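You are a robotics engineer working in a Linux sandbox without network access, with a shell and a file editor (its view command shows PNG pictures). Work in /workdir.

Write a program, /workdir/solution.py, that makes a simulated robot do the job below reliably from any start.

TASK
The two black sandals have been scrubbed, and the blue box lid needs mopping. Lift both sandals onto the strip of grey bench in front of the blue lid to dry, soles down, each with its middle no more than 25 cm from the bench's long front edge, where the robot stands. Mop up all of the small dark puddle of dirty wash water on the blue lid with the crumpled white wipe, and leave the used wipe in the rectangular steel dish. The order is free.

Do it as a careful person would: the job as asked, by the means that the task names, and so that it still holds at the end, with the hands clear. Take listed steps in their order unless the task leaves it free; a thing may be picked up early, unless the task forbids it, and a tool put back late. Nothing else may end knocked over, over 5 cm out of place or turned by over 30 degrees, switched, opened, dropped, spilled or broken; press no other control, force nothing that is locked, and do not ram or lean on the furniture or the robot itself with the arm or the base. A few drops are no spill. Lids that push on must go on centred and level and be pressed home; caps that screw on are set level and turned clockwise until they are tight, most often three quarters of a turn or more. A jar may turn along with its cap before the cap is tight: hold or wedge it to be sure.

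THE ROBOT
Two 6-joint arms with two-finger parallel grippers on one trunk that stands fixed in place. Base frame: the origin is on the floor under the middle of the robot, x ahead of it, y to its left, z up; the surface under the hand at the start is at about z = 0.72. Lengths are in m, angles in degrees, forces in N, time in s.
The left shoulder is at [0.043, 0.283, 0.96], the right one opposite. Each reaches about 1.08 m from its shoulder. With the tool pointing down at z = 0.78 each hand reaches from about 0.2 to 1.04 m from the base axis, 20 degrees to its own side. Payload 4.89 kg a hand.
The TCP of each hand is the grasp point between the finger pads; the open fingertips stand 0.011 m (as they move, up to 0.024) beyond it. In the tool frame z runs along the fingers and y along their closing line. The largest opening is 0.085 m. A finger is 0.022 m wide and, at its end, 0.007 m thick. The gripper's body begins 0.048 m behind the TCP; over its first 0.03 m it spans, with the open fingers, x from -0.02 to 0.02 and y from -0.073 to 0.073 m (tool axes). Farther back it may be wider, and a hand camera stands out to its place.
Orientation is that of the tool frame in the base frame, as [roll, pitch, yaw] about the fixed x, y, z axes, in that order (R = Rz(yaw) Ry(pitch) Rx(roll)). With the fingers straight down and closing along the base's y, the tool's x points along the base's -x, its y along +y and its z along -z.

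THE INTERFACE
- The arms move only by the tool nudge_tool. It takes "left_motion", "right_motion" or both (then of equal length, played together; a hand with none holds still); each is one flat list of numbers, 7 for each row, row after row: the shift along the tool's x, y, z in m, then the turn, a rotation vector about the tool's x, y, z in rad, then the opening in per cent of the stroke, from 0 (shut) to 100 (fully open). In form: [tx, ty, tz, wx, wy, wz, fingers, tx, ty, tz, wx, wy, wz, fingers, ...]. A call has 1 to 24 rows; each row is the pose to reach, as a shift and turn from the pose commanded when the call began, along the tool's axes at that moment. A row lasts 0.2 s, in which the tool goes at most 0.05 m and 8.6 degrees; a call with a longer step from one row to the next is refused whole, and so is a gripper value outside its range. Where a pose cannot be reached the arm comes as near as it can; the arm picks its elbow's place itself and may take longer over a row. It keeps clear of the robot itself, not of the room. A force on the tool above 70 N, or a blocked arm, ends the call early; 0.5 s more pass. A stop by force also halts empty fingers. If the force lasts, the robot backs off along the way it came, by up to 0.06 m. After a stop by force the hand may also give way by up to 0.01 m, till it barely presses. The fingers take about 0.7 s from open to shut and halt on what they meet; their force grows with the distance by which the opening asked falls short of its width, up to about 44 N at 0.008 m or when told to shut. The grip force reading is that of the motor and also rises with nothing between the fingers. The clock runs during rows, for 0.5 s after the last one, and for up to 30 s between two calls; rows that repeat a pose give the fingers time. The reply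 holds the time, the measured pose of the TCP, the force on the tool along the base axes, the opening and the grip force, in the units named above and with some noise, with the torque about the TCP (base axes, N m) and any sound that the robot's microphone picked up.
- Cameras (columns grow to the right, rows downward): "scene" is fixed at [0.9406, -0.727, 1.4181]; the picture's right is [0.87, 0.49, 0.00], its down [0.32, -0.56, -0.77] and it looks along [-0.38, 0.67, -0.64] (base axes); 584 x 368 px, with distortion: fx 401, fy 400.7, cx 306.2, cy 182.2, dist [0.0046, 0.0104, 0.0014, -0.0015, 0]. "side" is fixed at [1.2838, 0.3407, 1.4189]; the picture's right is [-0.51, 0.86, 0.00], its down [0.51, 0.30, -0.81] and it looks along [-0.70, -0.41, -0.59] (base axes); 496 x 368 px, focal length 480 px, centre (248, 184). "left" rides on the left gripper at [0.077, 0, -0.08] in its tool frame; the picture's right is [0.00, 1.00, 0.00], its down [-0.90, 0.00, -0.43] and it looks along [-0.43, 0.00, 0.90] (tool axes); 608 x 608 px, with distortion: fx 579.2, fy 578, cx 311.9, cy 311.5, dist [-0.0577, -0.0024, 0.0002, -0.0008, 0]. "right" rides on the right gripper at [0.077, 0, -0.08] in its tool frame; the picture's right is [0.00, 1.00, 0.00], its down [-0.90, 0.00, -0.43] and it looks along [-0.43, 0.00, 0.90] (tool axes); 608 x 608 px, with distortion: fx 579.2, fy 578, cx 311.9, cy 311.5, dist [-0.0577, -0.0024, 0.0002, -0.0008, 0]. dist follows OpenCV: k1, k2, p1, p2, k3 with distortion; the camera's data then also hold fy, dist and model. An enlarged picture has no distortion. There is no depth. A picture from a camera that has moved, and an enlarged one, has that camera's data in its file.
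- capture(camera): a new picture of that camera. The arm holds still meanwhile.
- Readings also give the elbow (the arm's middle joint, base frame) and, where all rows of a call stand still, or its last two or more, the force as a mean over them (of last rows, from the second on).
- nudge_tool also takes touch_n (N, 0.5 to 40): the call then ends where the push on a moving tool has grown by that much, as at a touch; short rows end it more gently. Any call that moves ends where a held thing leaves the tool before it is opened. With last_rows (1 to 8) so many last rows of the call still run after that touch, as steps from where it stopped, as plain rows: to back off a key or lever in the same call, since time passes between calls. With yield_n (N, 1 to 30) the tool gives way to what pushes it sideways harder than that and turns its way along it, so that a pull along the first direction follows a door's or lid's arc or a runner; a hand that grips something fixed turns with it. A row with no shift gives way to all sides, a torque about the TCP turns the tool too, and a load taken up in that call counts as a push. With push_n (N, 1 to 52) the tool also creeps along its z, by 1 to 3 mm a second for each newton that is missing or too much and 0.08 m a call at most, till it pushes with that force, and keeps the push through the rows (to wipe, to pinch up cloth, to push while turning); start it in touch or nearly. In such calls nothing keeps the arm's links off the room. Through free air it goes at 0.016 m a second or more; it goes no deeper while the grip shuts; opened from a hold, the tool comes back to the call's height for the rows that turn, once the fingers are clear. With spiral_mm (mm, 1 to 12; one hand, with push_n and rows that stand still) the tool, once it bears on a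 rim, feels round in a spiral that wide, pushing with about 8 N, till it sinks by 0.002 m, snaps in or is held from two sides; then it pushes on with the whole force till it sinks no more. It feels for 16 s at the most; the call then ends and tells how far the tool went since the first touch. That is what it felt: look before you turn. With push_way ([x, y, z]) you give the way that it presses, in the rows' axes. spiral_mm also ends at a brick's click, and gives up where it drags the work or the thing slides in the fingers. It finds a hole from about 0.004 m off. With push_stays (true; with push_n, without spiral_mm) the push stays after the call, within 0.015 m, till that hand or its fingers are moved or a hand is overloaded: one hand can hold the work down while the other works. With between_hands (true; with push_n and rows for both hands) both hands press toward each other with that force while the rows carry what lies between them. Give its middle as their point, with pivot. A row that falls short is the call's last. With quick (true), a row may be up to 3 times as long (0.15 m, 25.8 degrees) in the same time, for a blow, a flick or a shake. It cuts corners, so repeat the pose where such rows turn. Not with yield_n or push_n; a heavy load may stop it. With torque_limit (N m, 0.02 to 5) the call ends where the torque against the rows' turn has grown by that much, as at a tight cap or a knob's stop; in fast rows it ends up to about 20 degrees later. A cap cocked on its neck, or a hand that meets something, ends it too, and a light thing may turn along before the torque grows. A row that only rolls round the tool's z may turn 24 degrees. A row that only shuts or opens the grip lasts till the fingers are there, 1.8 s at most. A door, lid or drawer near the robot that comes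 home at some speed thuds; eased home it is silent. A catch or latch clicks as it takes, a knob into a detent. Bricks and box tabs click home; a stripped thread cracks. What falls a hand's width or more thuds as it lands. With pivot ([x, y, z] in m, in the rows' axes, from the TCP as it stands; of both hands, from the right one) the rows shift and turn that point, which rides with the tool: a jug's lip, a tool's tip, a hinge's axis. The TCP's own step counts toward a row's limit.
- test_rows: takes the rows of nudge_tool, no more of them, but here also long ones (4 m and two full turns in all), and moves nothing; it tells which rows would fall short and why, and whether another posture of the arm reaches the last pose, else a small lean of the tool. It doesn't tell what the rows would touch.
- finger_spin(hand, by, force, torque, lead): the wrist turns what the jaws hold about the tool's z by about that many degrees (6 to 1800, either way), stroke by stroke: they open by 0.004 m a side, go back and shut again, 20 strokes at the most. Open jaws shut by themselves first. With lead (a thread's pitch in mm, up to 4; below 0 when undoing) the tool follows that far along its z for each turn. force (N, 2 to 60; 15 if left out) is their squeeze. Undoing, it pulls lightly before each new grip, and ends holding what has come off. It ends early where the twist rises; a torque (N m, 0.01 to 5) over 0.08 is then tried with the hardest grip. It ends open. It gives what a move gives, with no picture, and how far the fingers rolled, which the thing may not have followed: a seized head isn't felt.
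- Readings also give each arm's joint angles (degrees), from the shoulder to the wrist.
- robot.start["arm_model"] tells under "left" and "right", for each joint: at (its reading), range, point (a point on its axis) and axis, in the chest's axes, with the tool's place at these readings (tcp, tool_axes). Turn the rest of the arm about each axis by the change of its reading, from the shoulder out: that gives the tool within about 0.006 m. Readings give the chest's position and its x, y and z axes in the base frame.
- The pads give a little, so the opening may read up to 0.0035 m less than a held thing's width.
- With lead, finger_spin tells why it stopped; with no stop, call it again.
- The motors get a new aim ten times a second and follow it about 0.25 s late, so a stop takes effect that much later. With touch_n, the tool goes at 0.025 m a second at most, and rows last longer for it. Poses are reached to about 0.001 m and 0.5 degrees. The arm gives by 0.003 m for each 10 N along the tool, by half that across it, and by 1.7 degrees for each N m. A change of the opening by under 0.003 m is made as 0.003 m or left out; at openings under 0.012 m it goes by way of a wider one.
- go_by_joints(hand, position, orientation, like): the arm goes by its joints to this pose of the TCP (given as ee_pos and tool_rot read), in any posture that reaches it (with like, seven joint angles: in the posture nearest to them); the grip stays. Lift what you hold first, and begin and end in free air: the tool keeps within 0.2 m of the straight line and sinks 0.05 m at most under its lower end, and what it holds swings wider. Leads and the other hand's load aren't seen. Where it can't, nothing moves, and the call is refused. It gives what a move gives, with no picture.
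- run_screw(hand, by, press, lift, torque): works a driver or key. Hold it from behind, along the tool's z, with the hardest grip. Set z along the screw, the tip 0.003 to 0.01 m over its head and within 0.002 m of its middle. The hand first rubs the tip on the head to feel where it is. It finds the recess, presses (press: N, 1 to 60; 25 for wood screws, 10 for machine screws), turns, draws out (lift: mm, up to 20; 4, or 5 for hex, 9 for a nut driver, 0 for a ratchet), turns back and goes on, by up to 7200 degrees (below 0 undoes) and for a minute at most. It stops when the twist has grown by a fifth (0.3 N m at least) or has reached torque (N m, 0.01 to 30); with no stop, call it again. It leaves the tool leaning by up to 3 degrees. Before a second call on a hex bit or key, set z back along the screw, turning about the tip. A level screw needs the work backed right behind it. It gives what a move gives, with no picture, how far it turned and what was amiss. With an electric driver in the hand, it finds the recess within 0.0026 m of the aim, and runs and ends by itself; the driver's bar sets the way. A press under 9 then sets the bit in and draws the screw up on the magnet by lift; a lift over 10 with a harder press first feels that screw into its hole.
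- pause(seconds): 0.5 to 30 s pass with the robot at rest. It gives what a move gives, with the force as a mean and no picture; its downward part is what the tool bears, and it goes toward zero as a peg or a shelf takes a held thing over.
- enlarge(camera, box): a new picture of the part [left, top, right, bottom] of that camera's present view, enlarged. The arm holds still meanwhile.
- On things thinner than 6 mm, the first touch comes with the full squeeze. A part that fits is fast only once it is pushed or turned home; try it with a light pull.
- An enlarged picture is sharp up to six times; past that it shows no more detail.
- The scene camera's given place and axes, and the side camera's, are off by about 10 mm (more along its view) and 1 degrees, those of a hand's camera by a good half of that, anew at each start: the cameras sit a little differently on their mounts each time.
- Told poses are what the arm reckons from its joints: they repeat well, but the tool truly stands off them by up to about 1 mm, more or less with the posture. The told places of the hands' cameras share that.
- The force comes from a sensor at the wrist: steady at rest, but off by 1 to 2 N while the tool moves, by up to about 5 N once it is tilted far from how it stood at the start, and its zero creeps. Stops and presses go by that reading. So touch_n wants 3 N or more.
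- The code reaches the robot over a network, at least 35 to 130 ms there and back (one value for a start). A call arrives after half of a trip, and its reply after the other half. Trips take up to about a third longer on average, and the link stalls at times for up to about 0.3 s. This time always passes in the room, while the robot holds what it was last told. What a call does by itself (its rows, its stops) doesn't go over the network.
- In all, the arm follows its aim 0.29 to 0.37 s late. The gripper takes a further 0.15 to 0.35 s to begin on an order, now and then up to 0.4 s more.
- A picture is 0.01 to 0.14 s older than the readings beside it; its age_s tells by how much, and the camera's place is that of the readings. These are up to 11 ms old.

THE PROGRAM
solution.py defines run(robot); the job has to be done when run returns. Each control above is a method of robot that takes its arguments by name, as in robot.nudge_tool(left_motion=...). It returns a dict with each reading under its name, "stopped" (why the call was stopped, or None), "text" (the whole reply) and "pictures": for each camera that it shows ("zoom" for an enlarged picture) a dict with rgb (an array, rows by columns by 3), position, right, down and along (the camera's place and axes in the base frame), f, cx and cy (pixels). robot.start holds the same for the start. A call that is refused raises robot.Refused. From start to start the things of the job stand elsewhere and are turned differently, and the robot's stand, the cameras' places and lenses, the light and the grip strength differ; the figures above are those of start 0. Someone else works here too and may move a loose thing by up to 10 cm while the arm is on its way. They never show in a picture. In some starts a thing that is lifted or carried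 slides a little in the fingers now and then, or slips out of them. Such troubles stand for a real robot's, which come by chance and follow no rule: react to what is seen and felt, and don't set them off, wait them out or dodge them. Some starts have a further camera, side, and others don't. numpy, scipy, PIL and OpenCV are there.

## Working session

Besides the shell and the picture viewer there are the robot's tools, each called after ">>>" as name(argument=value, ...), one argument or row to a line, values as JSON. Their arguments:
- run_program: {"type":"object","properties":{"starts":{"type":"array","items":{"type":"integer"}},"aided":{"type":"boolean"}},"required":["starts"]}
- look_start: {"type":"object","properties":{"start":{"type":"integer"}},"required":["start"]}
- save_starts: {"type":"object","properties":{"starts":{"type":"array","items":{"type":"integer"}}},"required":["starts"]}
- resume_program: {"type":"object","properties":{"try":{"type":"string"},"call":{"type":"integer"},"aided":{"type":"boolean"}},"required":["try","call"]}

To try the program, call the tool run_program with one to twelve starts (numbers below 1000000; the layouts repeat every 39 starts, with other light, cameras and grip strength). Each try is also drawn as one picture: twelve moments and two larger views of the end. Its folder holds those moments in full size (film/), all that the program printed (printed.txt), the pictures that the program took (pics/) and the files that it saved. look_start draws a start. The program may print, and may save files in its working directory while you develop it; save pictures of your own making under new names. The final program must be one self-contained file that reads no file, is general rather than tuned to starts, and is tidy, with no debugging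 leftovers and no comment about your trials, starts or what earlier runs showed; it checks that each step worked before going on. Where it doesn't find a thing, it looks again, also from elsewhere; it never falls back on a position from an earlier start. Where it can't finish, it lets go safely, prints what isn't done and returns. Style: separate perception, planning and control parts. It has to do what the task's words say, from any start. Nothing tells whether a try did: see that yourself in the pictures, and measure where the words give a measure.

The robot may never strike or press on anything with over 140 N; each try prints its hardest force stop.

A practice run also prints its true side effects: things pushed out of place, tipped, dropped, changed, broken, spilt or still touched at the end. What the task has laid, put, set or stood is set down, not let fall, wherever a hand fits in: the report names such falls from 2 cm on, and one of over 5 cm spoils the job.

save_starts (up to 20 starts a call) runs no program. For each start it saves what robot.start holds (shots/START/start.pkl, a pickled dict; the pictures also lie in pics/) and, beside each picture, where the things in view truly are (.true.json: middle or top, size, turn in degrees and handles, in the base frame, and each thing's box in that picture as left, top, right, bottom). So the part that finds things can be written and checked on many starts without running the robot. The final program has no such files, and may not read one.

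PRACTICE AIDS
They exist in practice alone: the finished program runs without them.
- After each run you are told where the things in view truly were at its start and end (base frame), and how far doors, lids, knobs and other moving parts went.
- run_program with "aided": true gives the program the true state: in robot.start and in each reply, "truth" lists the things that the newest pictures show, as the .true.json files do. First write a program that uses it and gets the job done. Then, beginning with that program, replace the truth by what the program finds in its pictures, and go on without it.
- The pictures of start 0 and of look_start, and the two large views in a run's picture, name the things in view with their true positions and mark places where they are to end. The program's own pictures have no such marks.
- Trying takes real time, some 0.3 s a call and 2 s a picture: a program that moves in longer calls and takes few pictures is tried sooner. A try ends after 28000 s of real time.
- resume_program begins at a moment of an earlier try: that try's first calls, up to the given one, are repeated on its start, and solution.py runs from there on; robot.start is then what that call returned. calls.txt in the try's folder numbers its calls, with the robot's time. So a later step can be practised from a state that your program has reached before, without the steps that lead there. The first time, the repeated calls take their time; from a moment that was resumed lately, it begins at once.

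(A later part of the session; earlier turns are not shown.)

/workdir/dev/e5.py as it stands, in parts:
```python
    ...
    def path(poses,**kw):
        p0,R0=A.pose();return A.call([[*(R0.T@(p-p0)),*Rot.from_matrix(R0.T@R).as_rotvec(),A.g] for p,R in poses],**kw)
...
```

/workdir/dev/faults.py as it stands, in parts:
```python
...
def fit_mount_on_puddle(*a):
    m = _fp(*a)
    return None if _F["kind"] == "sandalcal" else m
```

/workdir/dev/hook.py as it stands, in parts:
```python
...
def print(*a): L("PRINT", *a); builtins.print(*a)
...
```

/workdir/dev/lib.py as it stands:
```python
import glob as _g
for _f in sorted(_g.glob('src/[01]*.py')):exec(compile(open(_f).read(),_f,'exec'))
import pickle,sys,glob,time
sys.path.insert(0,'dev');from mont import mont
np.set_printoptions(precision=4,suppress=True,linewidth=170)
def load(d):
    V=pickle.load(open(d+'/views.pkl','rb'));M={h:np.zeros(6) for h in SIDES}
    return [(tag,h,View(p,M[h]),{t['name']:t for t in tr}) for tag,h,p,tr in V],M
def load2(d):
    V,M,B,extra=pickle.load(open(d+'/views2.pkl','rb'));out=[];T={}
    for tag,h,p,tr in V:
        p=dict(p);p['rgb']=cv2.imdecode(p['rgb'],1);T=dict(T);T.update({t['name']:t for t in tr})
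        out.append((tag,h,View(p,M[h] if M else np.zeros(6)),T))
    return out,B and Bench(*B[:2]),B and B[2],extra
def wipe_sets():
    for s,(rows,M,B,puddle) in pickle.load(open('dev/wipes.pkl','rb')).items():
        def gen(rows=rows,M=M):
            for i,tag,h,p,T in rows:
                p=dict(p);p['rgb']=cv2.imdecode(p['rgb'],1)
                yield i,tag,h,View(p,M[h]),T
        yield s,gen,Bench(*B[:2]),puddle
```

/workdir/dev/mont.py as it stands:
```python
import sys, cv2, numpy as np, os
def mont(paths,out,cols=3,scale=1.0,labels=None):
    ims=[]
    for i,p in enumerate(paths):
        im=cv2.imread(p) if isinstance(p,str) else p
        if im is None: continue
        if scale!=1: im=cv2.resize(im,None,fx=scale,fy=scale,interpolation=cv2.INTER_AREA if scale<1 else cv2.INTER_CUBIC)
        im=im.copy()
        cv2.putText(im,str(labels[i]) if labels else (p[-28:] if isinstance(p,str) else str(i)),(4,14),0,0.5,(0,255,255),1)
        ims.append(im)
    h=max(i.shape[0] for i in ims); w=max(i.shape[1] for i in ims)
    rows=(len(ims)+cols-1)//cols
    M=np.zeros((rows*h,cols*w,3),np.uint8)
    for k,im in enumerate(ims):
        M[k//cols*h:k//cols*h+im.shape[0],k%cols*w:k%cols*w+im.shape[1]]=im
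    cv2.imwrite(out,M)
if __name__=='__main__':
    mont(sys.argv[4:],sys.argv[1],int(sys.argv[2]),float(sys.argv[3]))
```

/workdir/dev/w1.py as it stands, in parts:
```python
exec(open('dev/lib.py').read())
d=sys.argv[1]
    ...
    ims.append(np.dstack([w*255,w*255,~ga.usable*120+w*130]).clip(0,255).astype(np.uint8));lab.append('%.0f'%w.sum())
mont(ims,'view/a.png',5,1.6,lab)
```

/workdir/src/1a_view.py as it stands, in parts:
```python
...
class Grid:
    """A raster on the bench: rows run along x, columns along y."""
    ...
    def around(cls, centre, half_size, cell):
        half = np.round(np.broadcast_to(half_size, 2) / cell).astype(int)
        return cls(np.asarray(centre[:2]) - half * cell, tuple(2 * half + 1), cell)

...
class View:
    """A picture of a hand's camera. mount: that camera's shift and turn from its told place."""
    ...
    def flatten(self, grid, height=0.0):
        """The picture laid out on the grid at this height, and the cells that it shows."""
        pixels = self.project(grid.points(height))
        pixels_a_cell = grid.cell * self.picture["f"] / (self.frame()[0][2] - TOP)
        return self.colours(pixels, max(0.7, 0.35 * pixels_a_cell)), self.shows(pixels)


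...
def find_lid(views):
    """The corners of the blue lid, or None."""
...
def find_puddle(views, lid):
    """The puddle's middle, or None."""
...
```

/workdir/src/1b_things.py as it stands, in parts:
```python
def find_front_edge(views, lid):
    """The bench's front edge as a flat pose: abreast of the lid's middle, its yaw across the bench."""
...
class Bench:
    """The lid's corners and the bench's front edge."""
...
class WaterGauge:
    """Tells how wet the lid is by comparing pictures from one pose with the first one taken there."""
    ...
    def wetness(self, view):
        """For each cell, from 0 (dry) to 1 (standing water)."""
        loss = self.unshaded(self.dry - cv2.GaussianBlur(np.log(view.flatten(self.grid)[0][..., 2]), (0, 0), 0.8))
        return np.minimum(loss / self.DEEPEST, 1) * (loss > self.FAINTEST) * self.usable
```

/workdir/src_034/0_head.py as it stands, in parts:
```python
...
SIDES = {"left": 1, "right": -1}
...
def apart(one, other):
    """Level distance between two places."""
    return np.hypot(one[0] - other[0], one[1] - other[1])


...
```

>>> run_program(
  starts=[26,27,28,29,30,31,32,33,34,35,36,37],
)

```text
start 26: the program ran to its end; ended at 406 s after 183 calls; force stops 0; side effects: none; picture: runs/037_start26/film.png
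truly, at the start (base frame, m): black right sandal middle [0.716, 0.259, 0.76], turned 136.0 degrees; bench front top [0.378, 0.17, 0.72], turned -90.0 degrees; black left sandal middle [0.905, -0.021, 0.76], turned -159.0 degrees; white wipe middle [0.759, -0.335, 0.731], its own corners [[0.755, -0.255, 0.727], [0.687, -0.4, 0.722], [0.801, -0.433, 0.72], [0.78, -0.261, 0.725]], 61% lying open; steel dish for used swabs middle [0.471, -0.264, 0.729], turned 174.0 degrees; pale blue toothbrush middle [0.72, 0.45, 0.727], turned 0.0 degrees; steel pump dish middle [0.93, 0.242, 0.815], slid to -0.0 (shut 0.0, open 0.006); cotton swab middle [0.868, 0.389, 0.747], turned -74.0 degrees; cotton swab middle [0.865, 0.395, 0.743], turned -99.0 degrees; cotton swab middle [0.867, 0.384, 0.741], turned -66.0 degrees; cotton swab middle [0.87, 0.394, 0.743], turned -99.0 degrees; cotton swab middle [0.871, 0.386, 0.741], turned -66.0 degrees; cotton swab middle [0.876, 0.397, 0.746], turned -99.0 degrees; cotton swab middle [0.875, 0.39, 0.741], turned -66.0 degrees; cotton swab middle [0.867, 0.399, 0.738], turned -112.0 degrees; cotton swab middle [0.871, 0.38, 0.735], turned -51.0 degrees
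truly, at the end (base frame, m): black right sandal middle [0.409, 0.321, 0.76], turned -180.0 degrees; bench front top [0.378, 0.17, 0.72], turned -90.0 degrees; black left sandal middle [0.409, 0.082, 0.76], turned 179.0 degrees; white wipe middle [0.465, -0.259, 0.739], its own corners [[0.413, -0.265, 0.737], [0.513, -0.287, 0.733], [0.525, -0.23, 0.743], [0.417, -0.243, 0.73]], 26% lying open; steel dish for used swabs middle [0.471, -0.264, 0.729], turned 174.0 degrees; yellow hand brush middle [0.44, 0.55, 0.732], turned -90.0 degrees; cream brush cup middle [0.61, -0.57, 0.768], turned -90.0 degrees; yellow tape roll middle [0.38, 0.7, 0.735], turned -90.0 degrees
truly, parts that move: steel pump dish slides from 0 (shut) to 6 (open) mm: -0 at the start, -0 to -0 on the way, -0 at the end
Done: both sandals on the strip.
Done: the puddle mopped up.
Done: the wipe in the dish.

start 27: the program ran to its end; ended at 400 s after 191 calls; force stops 0; side effects: none; picture: runs/037_start27/film.png
truly, at the start (base frame, m): black right sandal middle [0.728, 0.272, 0.76], turned 96.0 degrees; bench front top [0.378, 0.17, 0.72], turned -90.0 degrees; black left sandal middle [0.899, -0.023, 0.76], turned -135.0 degrees; white wipe middle [0.759, -0.335, 0.731], its own corners [[0.755, -0.255, 0.727], [0.687, -0.4, 0.722], [0.801, -0.433, 0.72], [0.78, -0.261, 0.725]], 61% lying open; steel dish for used swabs middle [0.47, -0.124, 0.729], turned -165.0 degrees; pale blue toothbrush middle [0.72, 0.45, 0.727], turned 0.0 degrees; cream brush cup middle [0.61, -0.57, 0.768], turned -90.0 degrees; yellow hand brush middle [0.44, 0.55, 0.732], turned -90.0 degrees; cotton swab middle [0.868, 0.389, 0.747], turned -74.0 degrees; cotton swab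 middle [0.865, 0.395, 0.743], turned -99.0 degrees; cotton swab middle [0.867, 0.384, 0.741], turned -66.0 degrees; cotton swab middle [0.87, 0.394, 0.743], turned -99.0 degrees; cotton swab middle [0.871, 0.386, 0.741], turned -66.0 degrees; cotton swab middle [0.876, 0.397, 0.746], turned -99.0 degrees; cotton swab middle [0.867, 0.399, 0.738], turned -112.0 degrees; cotton swab middle [0.875, 0.39, 0.741], turned -66.0 degrees
truly, at the end (base frame, m): black right sandal middle [0.41, 0.3, 0.76], turned 120.0 degrees; bench front top [0.378, 0.17, 0.72], turned -90.0 degrees; black left sandal middle [0.409, 0.08, 0.76], turned 179.0 degrees; white wipe middle [0.477, -0.127, 0.74], its own corners [[0.525, -0.099, 0.737], [0.419, -0.124, 0.734], [0.447, -0.186, 0.745], [0.531, -0.121, 0.734]], 28% lying open; steel dish for used swabs middle [0.47, -0.124, 0.729], turned -165.0 degrees; yellow hand brush middle [0.44, 0.55, 0.732], turned -90.0 degrees; cream brush cup middle [0.61, -0.57, 0.768], turned -90.0 degrees; yellow tape roll middle [0.38, 0.7, 0.735], turned -90.0 degrees
truly, parts that move: steel pump dish slides from 0 (shut) to 6 (open) mm: -0 at the start, -0 to -0 on the way, -0 at the end
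Done: both sandals on the strip.
Done: the puddle mopped up.
Done: the wipe in the dish.

start 28: the program ran to its end; ended at 409 s after 192 calls; force stops 0; side effects: none; picture: runs/037_start28/film.png
truly, at the start (base frame, m): black right sandal middle [0.766, 0.309, 0.76], turned 136.0 degrees; bench front top [0.428, 0.22, 0.72], turned -90.0 degrees; black left sandal middle [0.952, 0.025, 0.76], turned 166.0 degrees; white wipe middle [0.809, -0.285, 0.731], its own corners [[0.805, -0.205, 0.727], [0.737, -0.35, 0.722], [0.851, -0.383, 0.72], [0.83, -0.211, 0.725]], 61% lying open; steel dish for used swabs middle [0.694, -0.284, 0.729], turned -104.0 degrees; cream brush cup middle [0.66, -0.52, 0.768], turned -90.0 degrees; sponge middle [0.8, -0.56, 0.736]; yellow hand brush middle [0.49, 0.6, 0.732], turned -90.0 degrees
truly, at the end (base frame, m): black right sandal middle [0.456, 0.362, 0.76], turned -180.0 degrees; bench front top [0.428, 0.22, 0.72], turned -90.0 degrees; black left sandal middle [0.457, 0.204, 0.76], turned 180.0 degrees; white wipe middle [0.698, -0.278, 0.739], its own corners [[0.697, -0.223, 0.735], [0.659, -0.326, 0.737], [0.719, -0.351, 0.73], [0.717, -0.229, 0.731]], 29% lying open; steel dish for used swabs middle [0.694, -0.284, 0.729], turned -104.0 degrees; yellow hand brush middle [0.49, 0.6, 0.732], turned -90.0 degrees; yellow tape roll middle [0.43, 0.75, 0.735], turned -90.0 degrees; cream brush cup middle [0.66, -0.52, 0.768], turned -90.0 degrees
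truly, parts that move: steel pump dish slides from 0 (shut) to 6 (open) mm: -0 at the start, -0 to -0 on the way, -0 at the end
Trying again: the sandal is no longer where it was seen.
Done: both sandals on the strip.
Done: the puddle mopped up.
Done: the wipe in the dish.

start 29: the program ran to its end; ended at 712 s after 335 calls; force stops 0; side effects: none; picture: runs/037_start29/film.png
truly, at the start (base frame, m): black right sandal middle [0.755, 0.246, 0.76], turned -99.0 degrees; bench front top [0.428, 0.17, 0.72], turned -90.0 degrees; black left sandal middle [0.957, 0.015, 0.76], turned 179.0 degrees; white wipe middle [0.808, -0.335, 0.737], its own corners [[0.802, -0.257, 0.731], [0.738, -0.4, 0.722], [0.851, -0.428, 0.72], [0.826, -0.262, 0.727]], 60% lying open; steel dish for used swabs middle [0.85, -0.298, 0.729], turned -60.0 degrees; pale blue toothbrush middle [0.77, 0.45, 0.727], turned 0.0 degrees; cotton swab middle [0.918, 0.389, 0.747], turned -74.0 degrees; yellow hand brush middle [0.49, 0.55, 0.732], turned -90.0 degrees; cotton swab middle [0.915, 0.395, 0.743], turned -99.0 degrees; cotton swab middle [0.917, 0.384, 0.741], turned -66.0 degrees; steel pump dish middle [0.98, 0.242, 0.815], slid to -0.0 (shut 0.0, open 0.006); cotton swab middle [0.92, 0.394, 0.743], turned -99.0 degrees; cotton swab middle [0.921, 0.386, 0.741], turned -66.0 degrees; cotton swab middle [0.926, 0.397, 0.746], turned -99.0 degrees; cotton swab middle [0.917, 0.399, 0.738], turned -112.0 degrees; cotton swab middle [0.921, 0.38, 0.735], turned -51.0 degrees
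truly, at the end (base frame, m): black right sandal middle [0.455, 0.315, 0.76], turned -179.0 degrees; bench front top [0.428, 0.17, 0.72], turned -90.0 degrees; black left sandal middle [0.456, 0.097, 0.76], turned 179.0 degrees; white wipe middle [0.837, -0.283, 0.75], its own corners [[0.785, -0.267, 0.74], [0.906, -0.28, 0.732], [0.829, -0.291, 0.727], [0.81, -0.264, 0.735]], 17% lying open; steel dish for used swabs middle [0.852, -0.3, 0.729], turned -59.0 degrees; yellow hand brush middle [0.49, 0.55, 0.732], turned -90.0 degrees; yellow tape roll middle [0.43, 0.7, 0.735], turned -90.0 degrees; cream brush cup middle [0.66, -0.57, 0.768], turned -90.0 degrees
truly, parts that move: steel pump dish slides from 0 (shut) to 6 (open) mm: -0 at the start, -0 to -0 on the way, -0 at the end
Trying again: the sandal is no longer where it was seen.
The wipe is not well inside the dish; taking it anew.
Done: both sandals on the strip.
Not done: the puddle mopped up.
Done: the wipe in the dish.

start 30: the program ran to its end; ended at 396 s after 190 calls; force stops 0; side effects: none; picture: runs/037_start30/film.png
truly, at the start (base frame, m): black right sandal middle [0.716, 0.309, 0.76], turned 136.0 degrees; bench front top [0.378, 0.22, 0.72], turned -90.0 degrees; black left sandal middle [0.903, 0.007, 0.76], turned -9.0 degrees; white wipe middle [0.759, -0.285, 0.731], its own corners [[0.755, -0.205, 0.727], [0.687, -0.35, 0.722], [0.801, -0.383, 0.72], [0.78, -0.211, 0.725]], 61% lying open; steel dish for used swabs middle [0.399, -0.08, 0.729], turned 36.0 degrees; steel pump dish middle [0.93, 0.292, 0.815], slid to -0.0 (shut 0.0, open 0.006); steel pump collar middle [0.93, 0.292, 0.768], turned -81.0 degrees; cream brush cup middle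 [0.61, -0.52, 0.768], turned -90.0 degrees; pale blue toothbrush middle [0.72, 0.5, 0.727], turned 0.0 degrees; cotton swab middle [0.868, 0.439, 0.747], turned -74.0 degrees; cotton swab middle [0.867, 0.434, 0.741], turned -66.0 degrees; cotton swab middle [0.865, 0.445, 0.743], turned -99.0 degrees; cotton swab middle [0.87, 0.444, 0.743], turned -99.0 degrees; cotton swab middle [0.871, 0.436, 0.741], turned -66.0 degrees
truly, at the end (base frame, m): black right sandal middle [0.409, 0.367, 0.76], turned -179.0 degrees; bench front top [0.378, 0.22, 0.72], turned -90.0 degrees; black left sandal middle [0.412, 0.207, 0.76], turned 0.0 degrees; white wipe middle [0.407, -0.078, 0.74], its own corners [[0.44, -0.033, 0.737], [0.35, -0.096, 0.734], [0.374, -0.148, 0.733], [0.452, -0.052, 0.73]], 29% lying open; steel dish for used swabs middle [0.399, -0.08, 0.729], turned 36.0 degrees; yellow hand brush middle [0.44, 0.6, 0.732], turned -90.0 degrees; cream brush cup middle [0.61, -0.52, 0.768], turned -90.0 degrees; yellow tape roll middle [0.38, 0.75, 0.735], turned -90.0 degrees
truly, parts that move: steel pump dish slides from 0 (shut) to 6 (open) mm: -0 at the start, -0 to -0 on the way, -0 at the end
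The sandal caught or slipped on the way; looking at it again.
Done: both sandals on the strip.
Done: the puddle mopped up.
Done: the wipe in the dish.

start 31: the program ran to its end; ended at 369 s after 172 calls; force stops 0; side effects: none; picture: runs/037_start31/film.png
truly, at the start (base frame, m): black right sandal middle [0.716, 0.209, 0.76], turned 136.0 degrees; bench front top [0.378, 0.12, 0.72], turned -90.0 degrees; black left sandal middle [0.937, -0.132, 0.76], turned 118.0 degrees; white wipe middle [0.759, -0.385, 0.731], its own corners [[0.755, -0.305, 0.727], [0.687, -0.45, 0.722], [0.801, -0.483, 0.72], [0.78, -0.311, 0.725]], 61% lying open; steel dish for used swabs middle [0.514, -0.479, 0.729], turned -56.0 degrees; cream brush cup middle [0.61, -0.62, 0.768], turned -90.0 degrees; green screw cap middle [0.92, -0.66, 0.885], turned -90.0 degrees; sponge middle [0.75, -0.66, 0.736]; shoe soap bottle middle [0.92, -0.66, 0.805], turned -90.0 degrees
truly, at the end (base frame, m): black right sandal middle [0.409, 0.252, 0.76], turned -180.0 degrees; bench front top [0.378, 0.12, 0.72], turned -90.0 degrees; black left sandal middle [0.407, 0.032, 0.76], turned 180.0 degrees; white wipe middle [0.515, -0.473, 0.739], its own corners [[0.48, -0.433, 0.737], [0.521, -0.525, 0.729], [0.579, -0.493, 0.742], [0.497, -0.425, 0.729]], 27% lying open; steel dish for used swabs middle [0.514, -0.479, 0.729], turned -56.0 degrees; yellow hand brush middle [0.44, 0.5, 0.732], turned -90.0 degrees; yellow tape roll middle [0.38, 0.65, 0.735], turned -90.0 degrees; cream brush cup middle [0.61, -0.62, 0.768], turned -90.0 degrees
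truly, parts that move: steel pump dish slides from 0 (shut) to 6 (open) mm: -0 at the start, -0 to -0 on the way, -0 at the end
Done: both sandals on the strip.
Done: the puddle mopped up.
Done: the wipe in the dish.

start 32: the program ran to its end; ended at 402 s after 192 calls; force stops 0; side effects: none; picture: runs/037_start32/film.png
truly, at the start (base frame, m): black right sandal middle [0.716, 0.21, 0.76], turned 136.0 degrees; bench front top [0.378, 0.12, 0.72], turned -90.0 degrees; black left sandal middle [0.873, -0.107, 0.76], turned 171.0 degrees; white wipe middle [0.759, -0.385, 0.731], its own corners [[0.755, -0.305, 0.727], [0.687, -0.45, 0.722], [0.801, -0.483, 0.72], [0.78, -0.311, 0.725]], 61% lying open; steel dish for used swabs middle [0.467, -0.377, 0.729], turned -6.0 degrees; pale blue toothbrush middle [0.72, 0.4, 0.727], turned 0.0 degrees; cotton swab middle [0.868, 0.339, 0.747], turned -74.0 degrees; cream brush cup middle [0.61, -0.62, 0.768], turned -90.0 degrees; steel pump dish middle [0.93, 0.192, 0.815], slid to -0.0 (shut 0.0, open 0.006); cotton swab middle [0.865, 0.346, 0.743], turned -99.0 degrees; cotton swab middle [0.867, 0.334, 0.741], turned -66.0 degrees; cotton swab middle [0.87, 0.344, 0.743], turned -98.0 degrees; cotton swab middle [0.871, 0.336, 0.741], turned -66.0 degrees; cotton swab middle [0.876, 0.347, 0.746], turned -99.0 degrees; cotton swab middle [0.867, 0.35, 0.738], turned -112.0 degrees; cotton swab middle [0.871, 0.33, 0.735], turned -51.0 degrees
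truly, at the end (base frame, m): black right sandal middle [0.409, 0.233, 0.76], turned 135.0 degrees; bench front top [0.378, 0.12, 0.72], turned -90.0 degrees; black left sandal middle [0.409, 0.01, 0.76], turned 180.0 degrees; white wipe middle [0.462, -0.373, 0.74], its own corners [[0.41, -0.379, 0.737], [0.505, -0.4, 0.73], [0.52, -0.335, 0.743], [0.414, -0.358, 0.728]], 25% lying open; steel dish for used swabs middle [0.467, -0.377, 0.729], turned -6.0 degrees; yellow hand brush middle [0.44, 0.5, 0.732], turned -90.0 degrees; yellow tape roll middle [0.38, 0.65, 0.735], turned -90.0 degrees; cream brush cup middle [0.61, -0.62, 0.768], turned -90.0 degrees
truly, parts that move: steel pump dish slides from 0 (shut) to 6 (open) mm: -0 at the start, -0 to -0 on the way, -0 at the end
Done: both sandals on the strip.
Done: the puddle mopped up.
Done: the wipe in the dish.

start 33: the program ran to its end; ended at 373 s after 175 calls; force stops 0; side effects: none; picture: runs/037_start33/film.png
truly, at the start (base frame, m): black right sandal middle [0.716, 0.209, 0.76], turned 136.0 degrees; bench front top [0.378, 0.12, 0.72], turned -90.0 degrees; black left sandal middle [0.839, -0.106, 0.76], turned 173.0 degrees; white wipe middle [0.759, -0.385, 0.731], its own corners [[0.755, -0.305, 0.727], [0.687, -0.45, 0.722], [0.801, -0.483, 0.72], [0.78, -0.311, 0.725]], 61% lying open; steel dish for used swabs middle [0.354, -0.221, 0.729], turned 120.0 degrees; pale blue toothbrush middle [0.72, 0.4, 0.727], turned 0.0 degrees; yellow hand brush middle [0.44, 0.5, 0.732], turned -90.0 degrees; cotton swab middle [0.868, 0.339, 0.747], turned -74.0 degrees; cotton swab middle [0.867, 0.334, 0.741], turned -66.0 degrees; cotton swab middle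 [0.865, 0.345, 0.743], turned -99.0 degrees; steel pump dish middle [0.93, 0.192, 0.815], slid to -0.0 (shut 0.0, open 0.006); cotton swab middle [0.87, 0.344, 0.743], turned -99.0 degrees; cotton swab middle [0.871, 0.336, 0.741], turned -66.0 degrees; cotton swab middle [0.871, 0.33, 0.735], turned -51.0 degrees; cotton swab middle [0.867, 0.349, 0.738], turned -112.0 degrees; cotton swab middle [0.876, 0.347, 0.746], turned -99.0 degrees
truly, at the end (base frame, m): black right sandal middle [0.406, 0.254, 0.76], turned 136.0 degrees; bench front top [0.378, 0.12, 0.72], turned -90.0 degrees; black left sandal middle [0.408, 0.035, 0.76], turned 180.0 degrees; white wipe middle [0.356, -0.215, 0.739], its own corners [[0.323, -0.172, 0.736], [0.358, -0.268, 0.736], [0.42, -0.243, 0.745], [0.343, -0.163, 0.729]], 27% lying open; steel dish for used swabs middle [0.354, -0.221, 0.729], turned 120.0 degrees; yellow hand brush middle [0.44, 0.5, 0.732], turned -90.0 degrees; cream brush cup middle [0.61, -0.62, 0.768], turned -90.0 degrees
truly, parts that move: steel pump dish slides from 0 (shut) to 6 (open) mm: -0 at the start, -0 to -0 on the way, -0 at the end
Done: both sandals on the strip.
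Done: the puddle mopped up.
Done: the wipe in the dish.

start 34: the program ran to its end; ended at 345 s after 157 calls; force stops 0; side effects: none; picture: runs/037_start34/film.png
truly, at the start (base frame, m): black right sandal middle [0.766, 0.209, 0.76], turned 136.0 degrees; bench front top [0.428, 0.12, 0.72], turned -90.0 degrees; black left sandal middle [0.925, -0.072, 0.76], turned -46.0 degrees; white wipe middle [0.809, -0.385, 0.731], its own corners [[0.805, -0.305, 0.727], [0.737, -0.45, 0.722], [0.851, -0.483, 0.72], [0.83, -0.311, 0.725]], 61% lying open; steel dish for used swabs middle [0.683, -0.411, 0.729], turned -92.0 degrees; yellow hand brush middle [0.49, 0.5, 0.732], turned -90.0 degrees; pale blue toothbrush middle [0.77, 0.4, 0.727], turned 0.0 degrees; cotton swab middle [0.918, 0.339, 0.747], turned -74.0 degrees; cotton swab middle [0.915, 0.345, 0.743], turned -99.0 degrees; cotton swab middle [0.917, 0.334, 0.741], turned -66.0 degrees; cotton swab middle [0.92, 0.344, 0.743], turned -99.0 degrees; cream brush cup middle [0.66, -0.62, 0.768], turned -90.0 degrees; cotton swab middle [0.921, 0.336, 0.741], turned -66.0 degrees; cotton swab middle [0.917, 0.349, 0.738], turned -112.0 degrees; cotton swab middle [0.921, 0.33, 0.735], turned -51.0 degrees; cotton swab middle [0.926, 0.347, 0.746], turned -99.0 degrees
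truly, at the end (base frame, m): black right sandal middle [0.459, 0.264, 0.76], turned 180.0 degrees; bench front top [0.428, 0.12, 0.72], turned -90.0 degrees; black left sandal middle [0.463, 0.103, 0.76], turned 0.0 degrees; white wipe middle [0.686, -0.404, 0.739], its own corners [[0.671, -0.352, 0.735], [0.664, -0.461, 0.74], [0.719, -0.471, 0.73], [0.696, -0.354, 0.729]], 27% lying open; steel dish for used swabs middle [0.683, -0.411, 0.729], turned -92.0 degrees; yellow hand brush middle [0.49, 0.5, 0.732], turned -90.0 degrees; yellow tape roll middle [0.43, 0.65, 0.735], turned -90.0 degrees; cream brush cup middle [0.66, -0.62, 0.768], turned -90.0 degrees
truly, parts that move: steel pump dish slides from 0 (shut) to 6 (open) mm: -0 at the start, -0 to -0 on the way, -0 at the end
Done: both sandals on the strip.
Done: the puddle mopped up.
Done: the wipe in the dish.

start 35: the program ran to its end; ended at 352 s after 166 calls; force stops 0; side effects: none; picture: runs/037_start35/film.png
truly, at the start (base frame, m): black right sandal middle [0.716, 0.209, 0.76], turned 136.0 degrees; bench front top [0.378, 0.12, 0.72], turned -90.0 degrees; black left sandal middle [0.859, -0.092, 0.76], turned 6.0 degrees; white wipe middle [0.759, -0.385, 0.731], its own corners [[0.755, -0.305, 0.727], [0.687, -0.45, 0.722], [0.801, -0.483, 0.72], [0.78, -0.311, 0.725]], 61% lying open; steel dish for used swabs middle [0.624, -0.296, 0.729], turned -44.0 degrees; cream brush cup middle [0.61, -0.62, 0.768], turned -90.0 degrees; pale blue toothbrush middle [0.72, 0.4, 0.727], turned 0.0 degrees; steel pump dish middle [0.93, 0.192, 0.815], slid to -0.0 (shut 0.0, open 0.006); sponge middle [0.75, -0.66, 0.736]
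truly, at the end (base frame, m): black right sandal middle [0.408, 0.268, 0.76], turned 180.0 degrees; bench front top [0.378, 0.12, 0.72], turned -90.0 degrees; black left sandal middle [0.413, 0.047, 0.76], turned 0.0 degrees; white wipe middle [0.625, -0.29, 0.74], its own corners [[0.58, -0.261, 0.736], [0.644, -0.349, 0.74], [0.696, -0.309, 0.734], [0.596, -0.245, 0.727]], 26% lying open; steel dish for used swabs middle [0.624, -0.296, 0.729], turned -44.0 degrees; yellow hand brush middle [0.44, 0.5, 0.732], turned -90.0 degrees; yellow tape roll middle [0.38, 0.65, 0.735], turned -90.0 degrees; cream brush cup middle [0.61, -0.62, 0.768], turned -90.0 degrees
truly, parts that move: steel pump dish slides from 0 (shut) to 6 (open) mm: -0 at the start, -0 to -0 on the way, -0 at the end
Done: both sandals on the strip.
Done: the puddle mopped up.
Done: the wipe in the dish.

start 36: the program ran to its end; ended at 436 s after 210 calls; force stops 0; side effects: none; picture: runs/037_start36/film.png
truly, at the start (base frame, m): black right sandal middle [0.766, 0.209, 0.76], turned 136.0 degrees; bench front top [0.428, 0.12, 0.72], turned -90.0 degrees; black left sandal middle [0.933, -0.086, 0.76], turned 153.0 degrees; white wipe middle [0.809, -0.385, 0.731], its own corners [[0.805, -0.305, 0.727], [0.737, -0.451, 0.722], [0.851, -0.483, 0.72], [0.83, -0.311, 0.725]], 62% lying open; steel dish for used swabs middle [0.736, -0.249, 0.729], turned 103.0 degrees; cream brush cup middle [0.66, -0.62, 0.768], turned -90.0 degrees; pale blue toothbrush middle [0.77, 0.4, 0.727], turned 0.0 degrees; steel pump dish middle [0.98, 0.192, 0.815], slid to -0.0 (shut 0.0, open 0.006); steel pump collar middle [0.98, 0.192, 0.768], turned -81.0 degrees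; cotton swab middle [0.918, 0.339, 0.747], turned -74.0 degrees; cotton swab middle [0.917, 0.334, 0.741], turned -66.0 degrees; cotton swab middle [0.915, 0.345, 0.743], turned -99.0 degrees; cotton swab middle [0.92, 0.344, 0.743], turned -99.0 degrees; cotton swab middle [0.921, 0.336, 0.741], turned -66.0 degrees; cotton swab middle [0.921, 0.33, 0.735], turned -51.0 degrees; cotton swab middle [0.926, 0.347, 0.746], turned -99.0 degrees
truly, at the end (base frame, m): black right sandal middle [0.457, 0.23, 0.76], turned 135.0 degrees; bench front top [0.428, 0.12, 0.72], turned -90.0 degrees; black left sandal middle [0.459, 0.009, 0.76], turned 180.0 degrees; white wipe middle [0.738, -0.242, 0.74], its own corners [[0.716, -0.192, 0.735], [0.729, -0.302, 0.739], [0.793, -0.285, 0.744], [0.737, -0.188, 0.731]], 28% lying open; steel dish for used swabs middle [0.736, -0.249, 0.729], turned 103.0 degrees; yellow hand brush middle [0.49, 0.5, 0.732], turned -90.0 degrees; yellow tape roll middle [0.43, 0.65, 0.735], turned -90.0 degrees; cream brush cup middle [0.66, -0.62, 0.768], turned -90.0 degrees
truly, parts that move: steel pump dish slides from 0 (shut) to 6 (open) mm: -0 at the start, -0 to -0 on the way, -0 at the end
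Done: both sandals on the strip.
Done: the puddle mopped up.
Done: the wipe in the dish.

start 37: the program ran to its end; ended at 371 s after 175 calls; force stops 0; side effects: none; picture: runs/037_start37/film.png
truly, at the start (base frame, m): black right sandal middle [0.766, 0.309, 0.76], turned 136.0 degrees; bench front top [0.428, 0.22, 0.72], turned -90.0 degrees; black left sandal middle [0.973, -0.042, 0.76], turned 97.0 degrees; white wipe middle [0.809, -0.285, 0.731], its own corners [[0.805, -0.205, 0.727], [0.737, -0.35, 0.722], [0.851, -0.383, 0.72], [0.83, -0.211, 0.725]], 61% lying open; steel dish for used swabs middle [0.64, -0.308, 0.729], turned -117.0 degrees; pale blue toothbrush middle [0.77, 0.5, 0.727], turned 0.0 degrees; yellow hand brush middle [0.49, 0.6, 0.732], turned -90.0 degrees
truly, at the end (base frame, m): black right sandal middle [0.457, 0.369, 0.76], turned -180.0 degrees; bench front top [0.428, 0.22, 0.72], turned -90.0 degrees; black left sandal middle [0.461, 0.148, 0.76], turned -1.0 degrees; white wipe middle [0.647, -0.303, 0.739], its own corners [[0.656, -0.249, 0.735], [0.607, -0.334, 0.742], [0.653, -0.379, 0.742], [0.676, -0.26, 0.729]], 28% lying open; steel dish for used swabs middle [0.64, -0.308, 0.729], turned -117.0 degrees; yellow hand brush middle [0.49, 0.6, 0.732], turned -90.0 degrees; yellow tape roll middle [0.43, 0.75, 0.735], turned -90.0 degrees; cream brush cup middle [0.66, -0.52, 0.768], turned -90.0 degrees
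truly, parts that move: steel pump dish slides from 0 (shut) to 6 (open) mm: -0 at the start, -0 to -0 on the way, -0 at the end
Done: both sandals on the strip.
Done: the puddle mopped up.
Done: the wipe in the dish.
```

View /workdir/runs/037_start29/film.png

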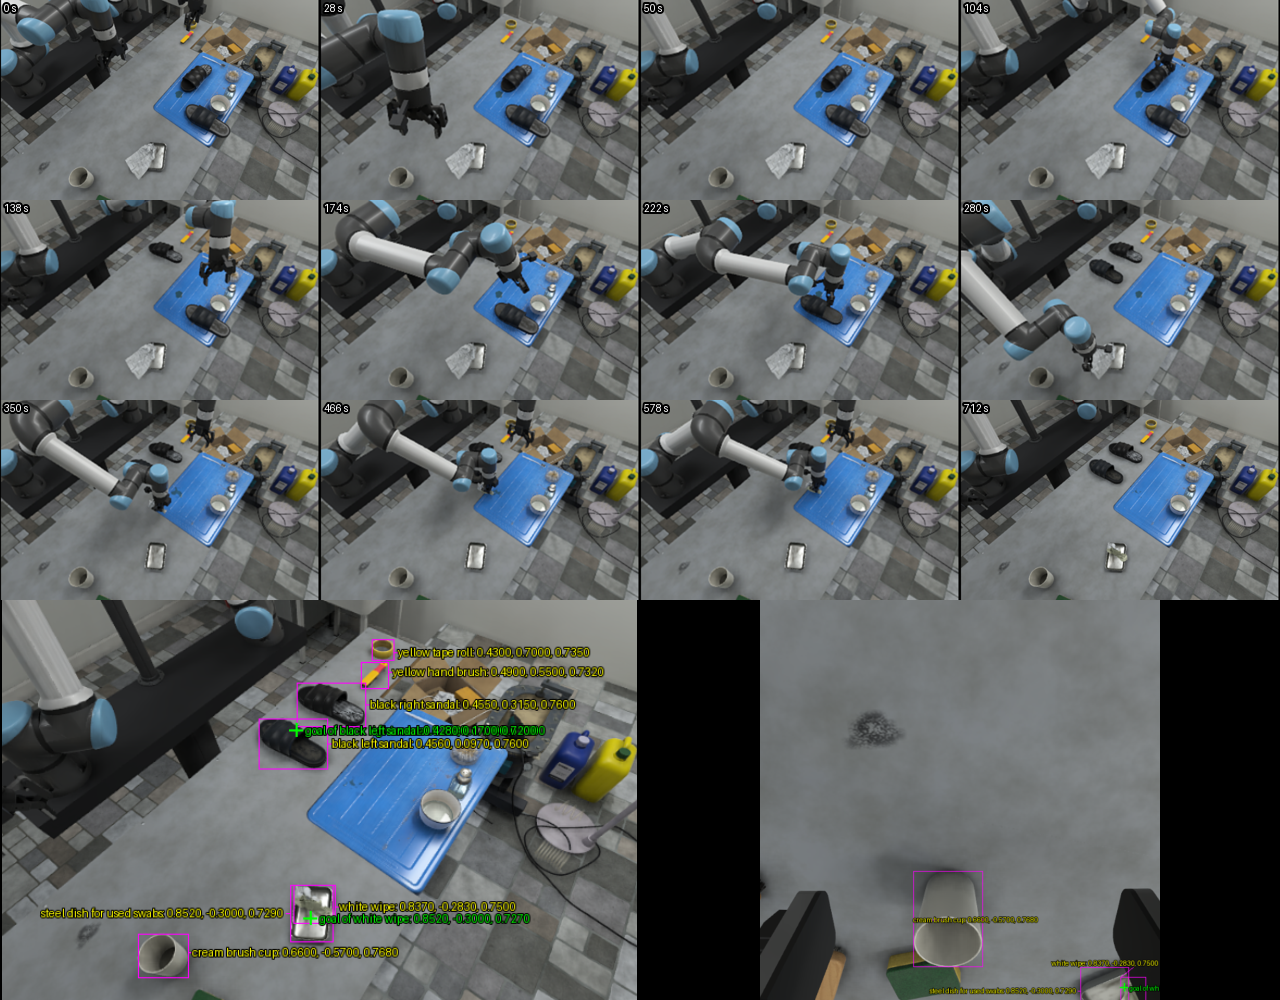

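```bash
cd /workdir; ls runs/037_start29/pics | grep png | tr '\n' ' '; echo; f=$(ls runs/037_start29/pics/*.json | tail -1); cat $f | head -c 700; echo; ls runs/037_start29/film
```

```text
000_left.png 000_right.png 000_scene.png 000_side.png 003_left.png 006_left.png 008_left.png 011_left.png 016_right.png 018_right.png 021_right.png 023_right.png 026_right.png 028_right.png 031_right.png 033_right.png 036_right.png 038_right.png 044_left.png 046_left.png 048_left.png 051_left.png 053_left.png 055_left.png 058_left.png 060_left.png 063_left.png 082_left.png 085_left.png 090_right.png 096_left.png 100_right.png 105_right.png 107_right.png 121_right.png 123_right.png 127_right.png 145_left.png 148_right.png 150_right.png 153_right.png 162_left.png 164_left.png 166_left.png 169_left.png 174_left.png 178_left.png 183_left.png 187_left.png 192_left.png 196_left.png 200_left.png 205_left.png 209_left.png 214_left.png 218_left.png 222_left.png 227_left.png 231_left.png 235_left.png 240_left.png 244_left.png 248_left.png 253_left.png 257_left.png 261_left.png 266_left.png 270_left.png 274_left.png 278_left.png 283_left.png 287_left.png 291_left.png 296_left.png 300_left.png 304_left.png 308_left.png 313_left.png 317_left.png 321_left.png 325_left.png 330_left.png 334_left.png 338_left.png 342_left.png 353_right.png 355_right.png 357_right.png 359_right.png 374_right.png 377_left.png 379_left.png 
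{"position": [0.45, 0.0974, 1.1397], "right": [0.0231, 0.9997, -0.0009], "down": [0.9997, -0.0231, 0.0035], "along": [0.0035, -0.001, -1.0], "f": 579.2, "cx": 311.9, "cy": 311.5, "fy": 578.0, "dist": [-0.0577, -0.0024, 0.0002, -0.0008, 0], "model": "radial", "age_s": 0.02}
00_0s.png
01_28s.png
02_50s.png
03_104s.png
04_138s.png
05_174s.png
06_222s.png
07_280s.png
08_350s.png
09_466s.png
10_578s.png
11_712s.png
```

```bash
cd /workdir; cat >> dev/lib.py <<'E'
import json,os
def pics(d):
    out=[]
    for f in sorted(glob.glob(d+'/pics/*.png')):
        n=os.path.basename(f)[:-4]
        if n.startswith('000'):continue
        p={k:(np.array(v) if isinstance(v,list) else v) for k,v in json.load(open(f[:-4]+'.json')).items()}
        p['rgb']=cv2.imread(f)[...,::-1].copy();out.append((int(n[:3]),n[4:],p))
    return out
def replay(d):
    """Views with fitted mounts, the puddle, and the watch's gauges and readings, from a plain run's pictures."""
    P=pics(d);M={h:np.zeros(6) for h in SIDES};V=[(n,h,View(p,M[h])) for n,h,p in P]
    sv=[v for n,h,v in V[:8]];puddle=find_puddle(sv,find_lid(sv))
    for h,vs in(('right',V[8:14]),('left',V[14:20])):
        m=fit_mount_on_puddle([v for _,_,v in vs],puddle)
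        if m is not None:M[h][:]=m
    lid=find_lid(sv);bench=Bench(lid,find_front_edge(sv,lid))
    g=Grid.around(puddle,(.085,.1),.001)
    W=[(n,v) for n,h,v in V[20:] if abs(v.picture['position'][2]-1.05)<.025 and abs(v.picture['along'][2]+.94)<.02 and abs(apart(v.picture['position'],puddle)-.145)<.03]
    G=[(v,WaterGauge(v,g)) for n,v in W[:3]]
    R=[(n,v,min(G,key=lambda x:np.linalg.norm(x[0].picture['position']-v.picture['position']))[1]) for n,v in W[3:]]
    return V,bench,puddle,g,G,R
E
cat > dev/y1.py <<'E'
exec(open('dev/lib.py').read())
V,bench,puddle,g,G,R=replay(sys.argv[1])
print(puddle,[round(float(x[1].clarity),2) for x in G],*['%.0f'%ga.wetness(v).sum() for n,v,ga in R])
ims=[];lab=[]
for i in map(int,sys.argv[2:]):
    n,v,ga=R[i];w=ga.wetness(v)
    ims+=[v.flatten(g)[0][...,::-1].clip(0,255).astype(np.uint8),np.dstack([(w>0)*120+w*135,w*255,~ga.usable*120]).clip(0,255).astype(np.uint8)];lab+=[str(i),'%.0f'%w.sum()]
mont(ims,'view/a.png',6,1.3,lab)
E
python3 dev/y1.py runs/037_start29 0 2 5 8 12 16 22 30 40; python3 dev/mont.py view/b.png 4 0.62 runs/037_start29/pics/{148_right,150_right,153_right,169_left,342_left,353_right,357_right,374_right}.png
```

```text
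[0.728 0.077] []Traceback (most recent call last):
  File "/workdir/dev/y1.py", line 6, in <module>
    n,v,ga=R[i];w=ga.wetness(v)
           ~^^^
IndexError: list index out of range
```

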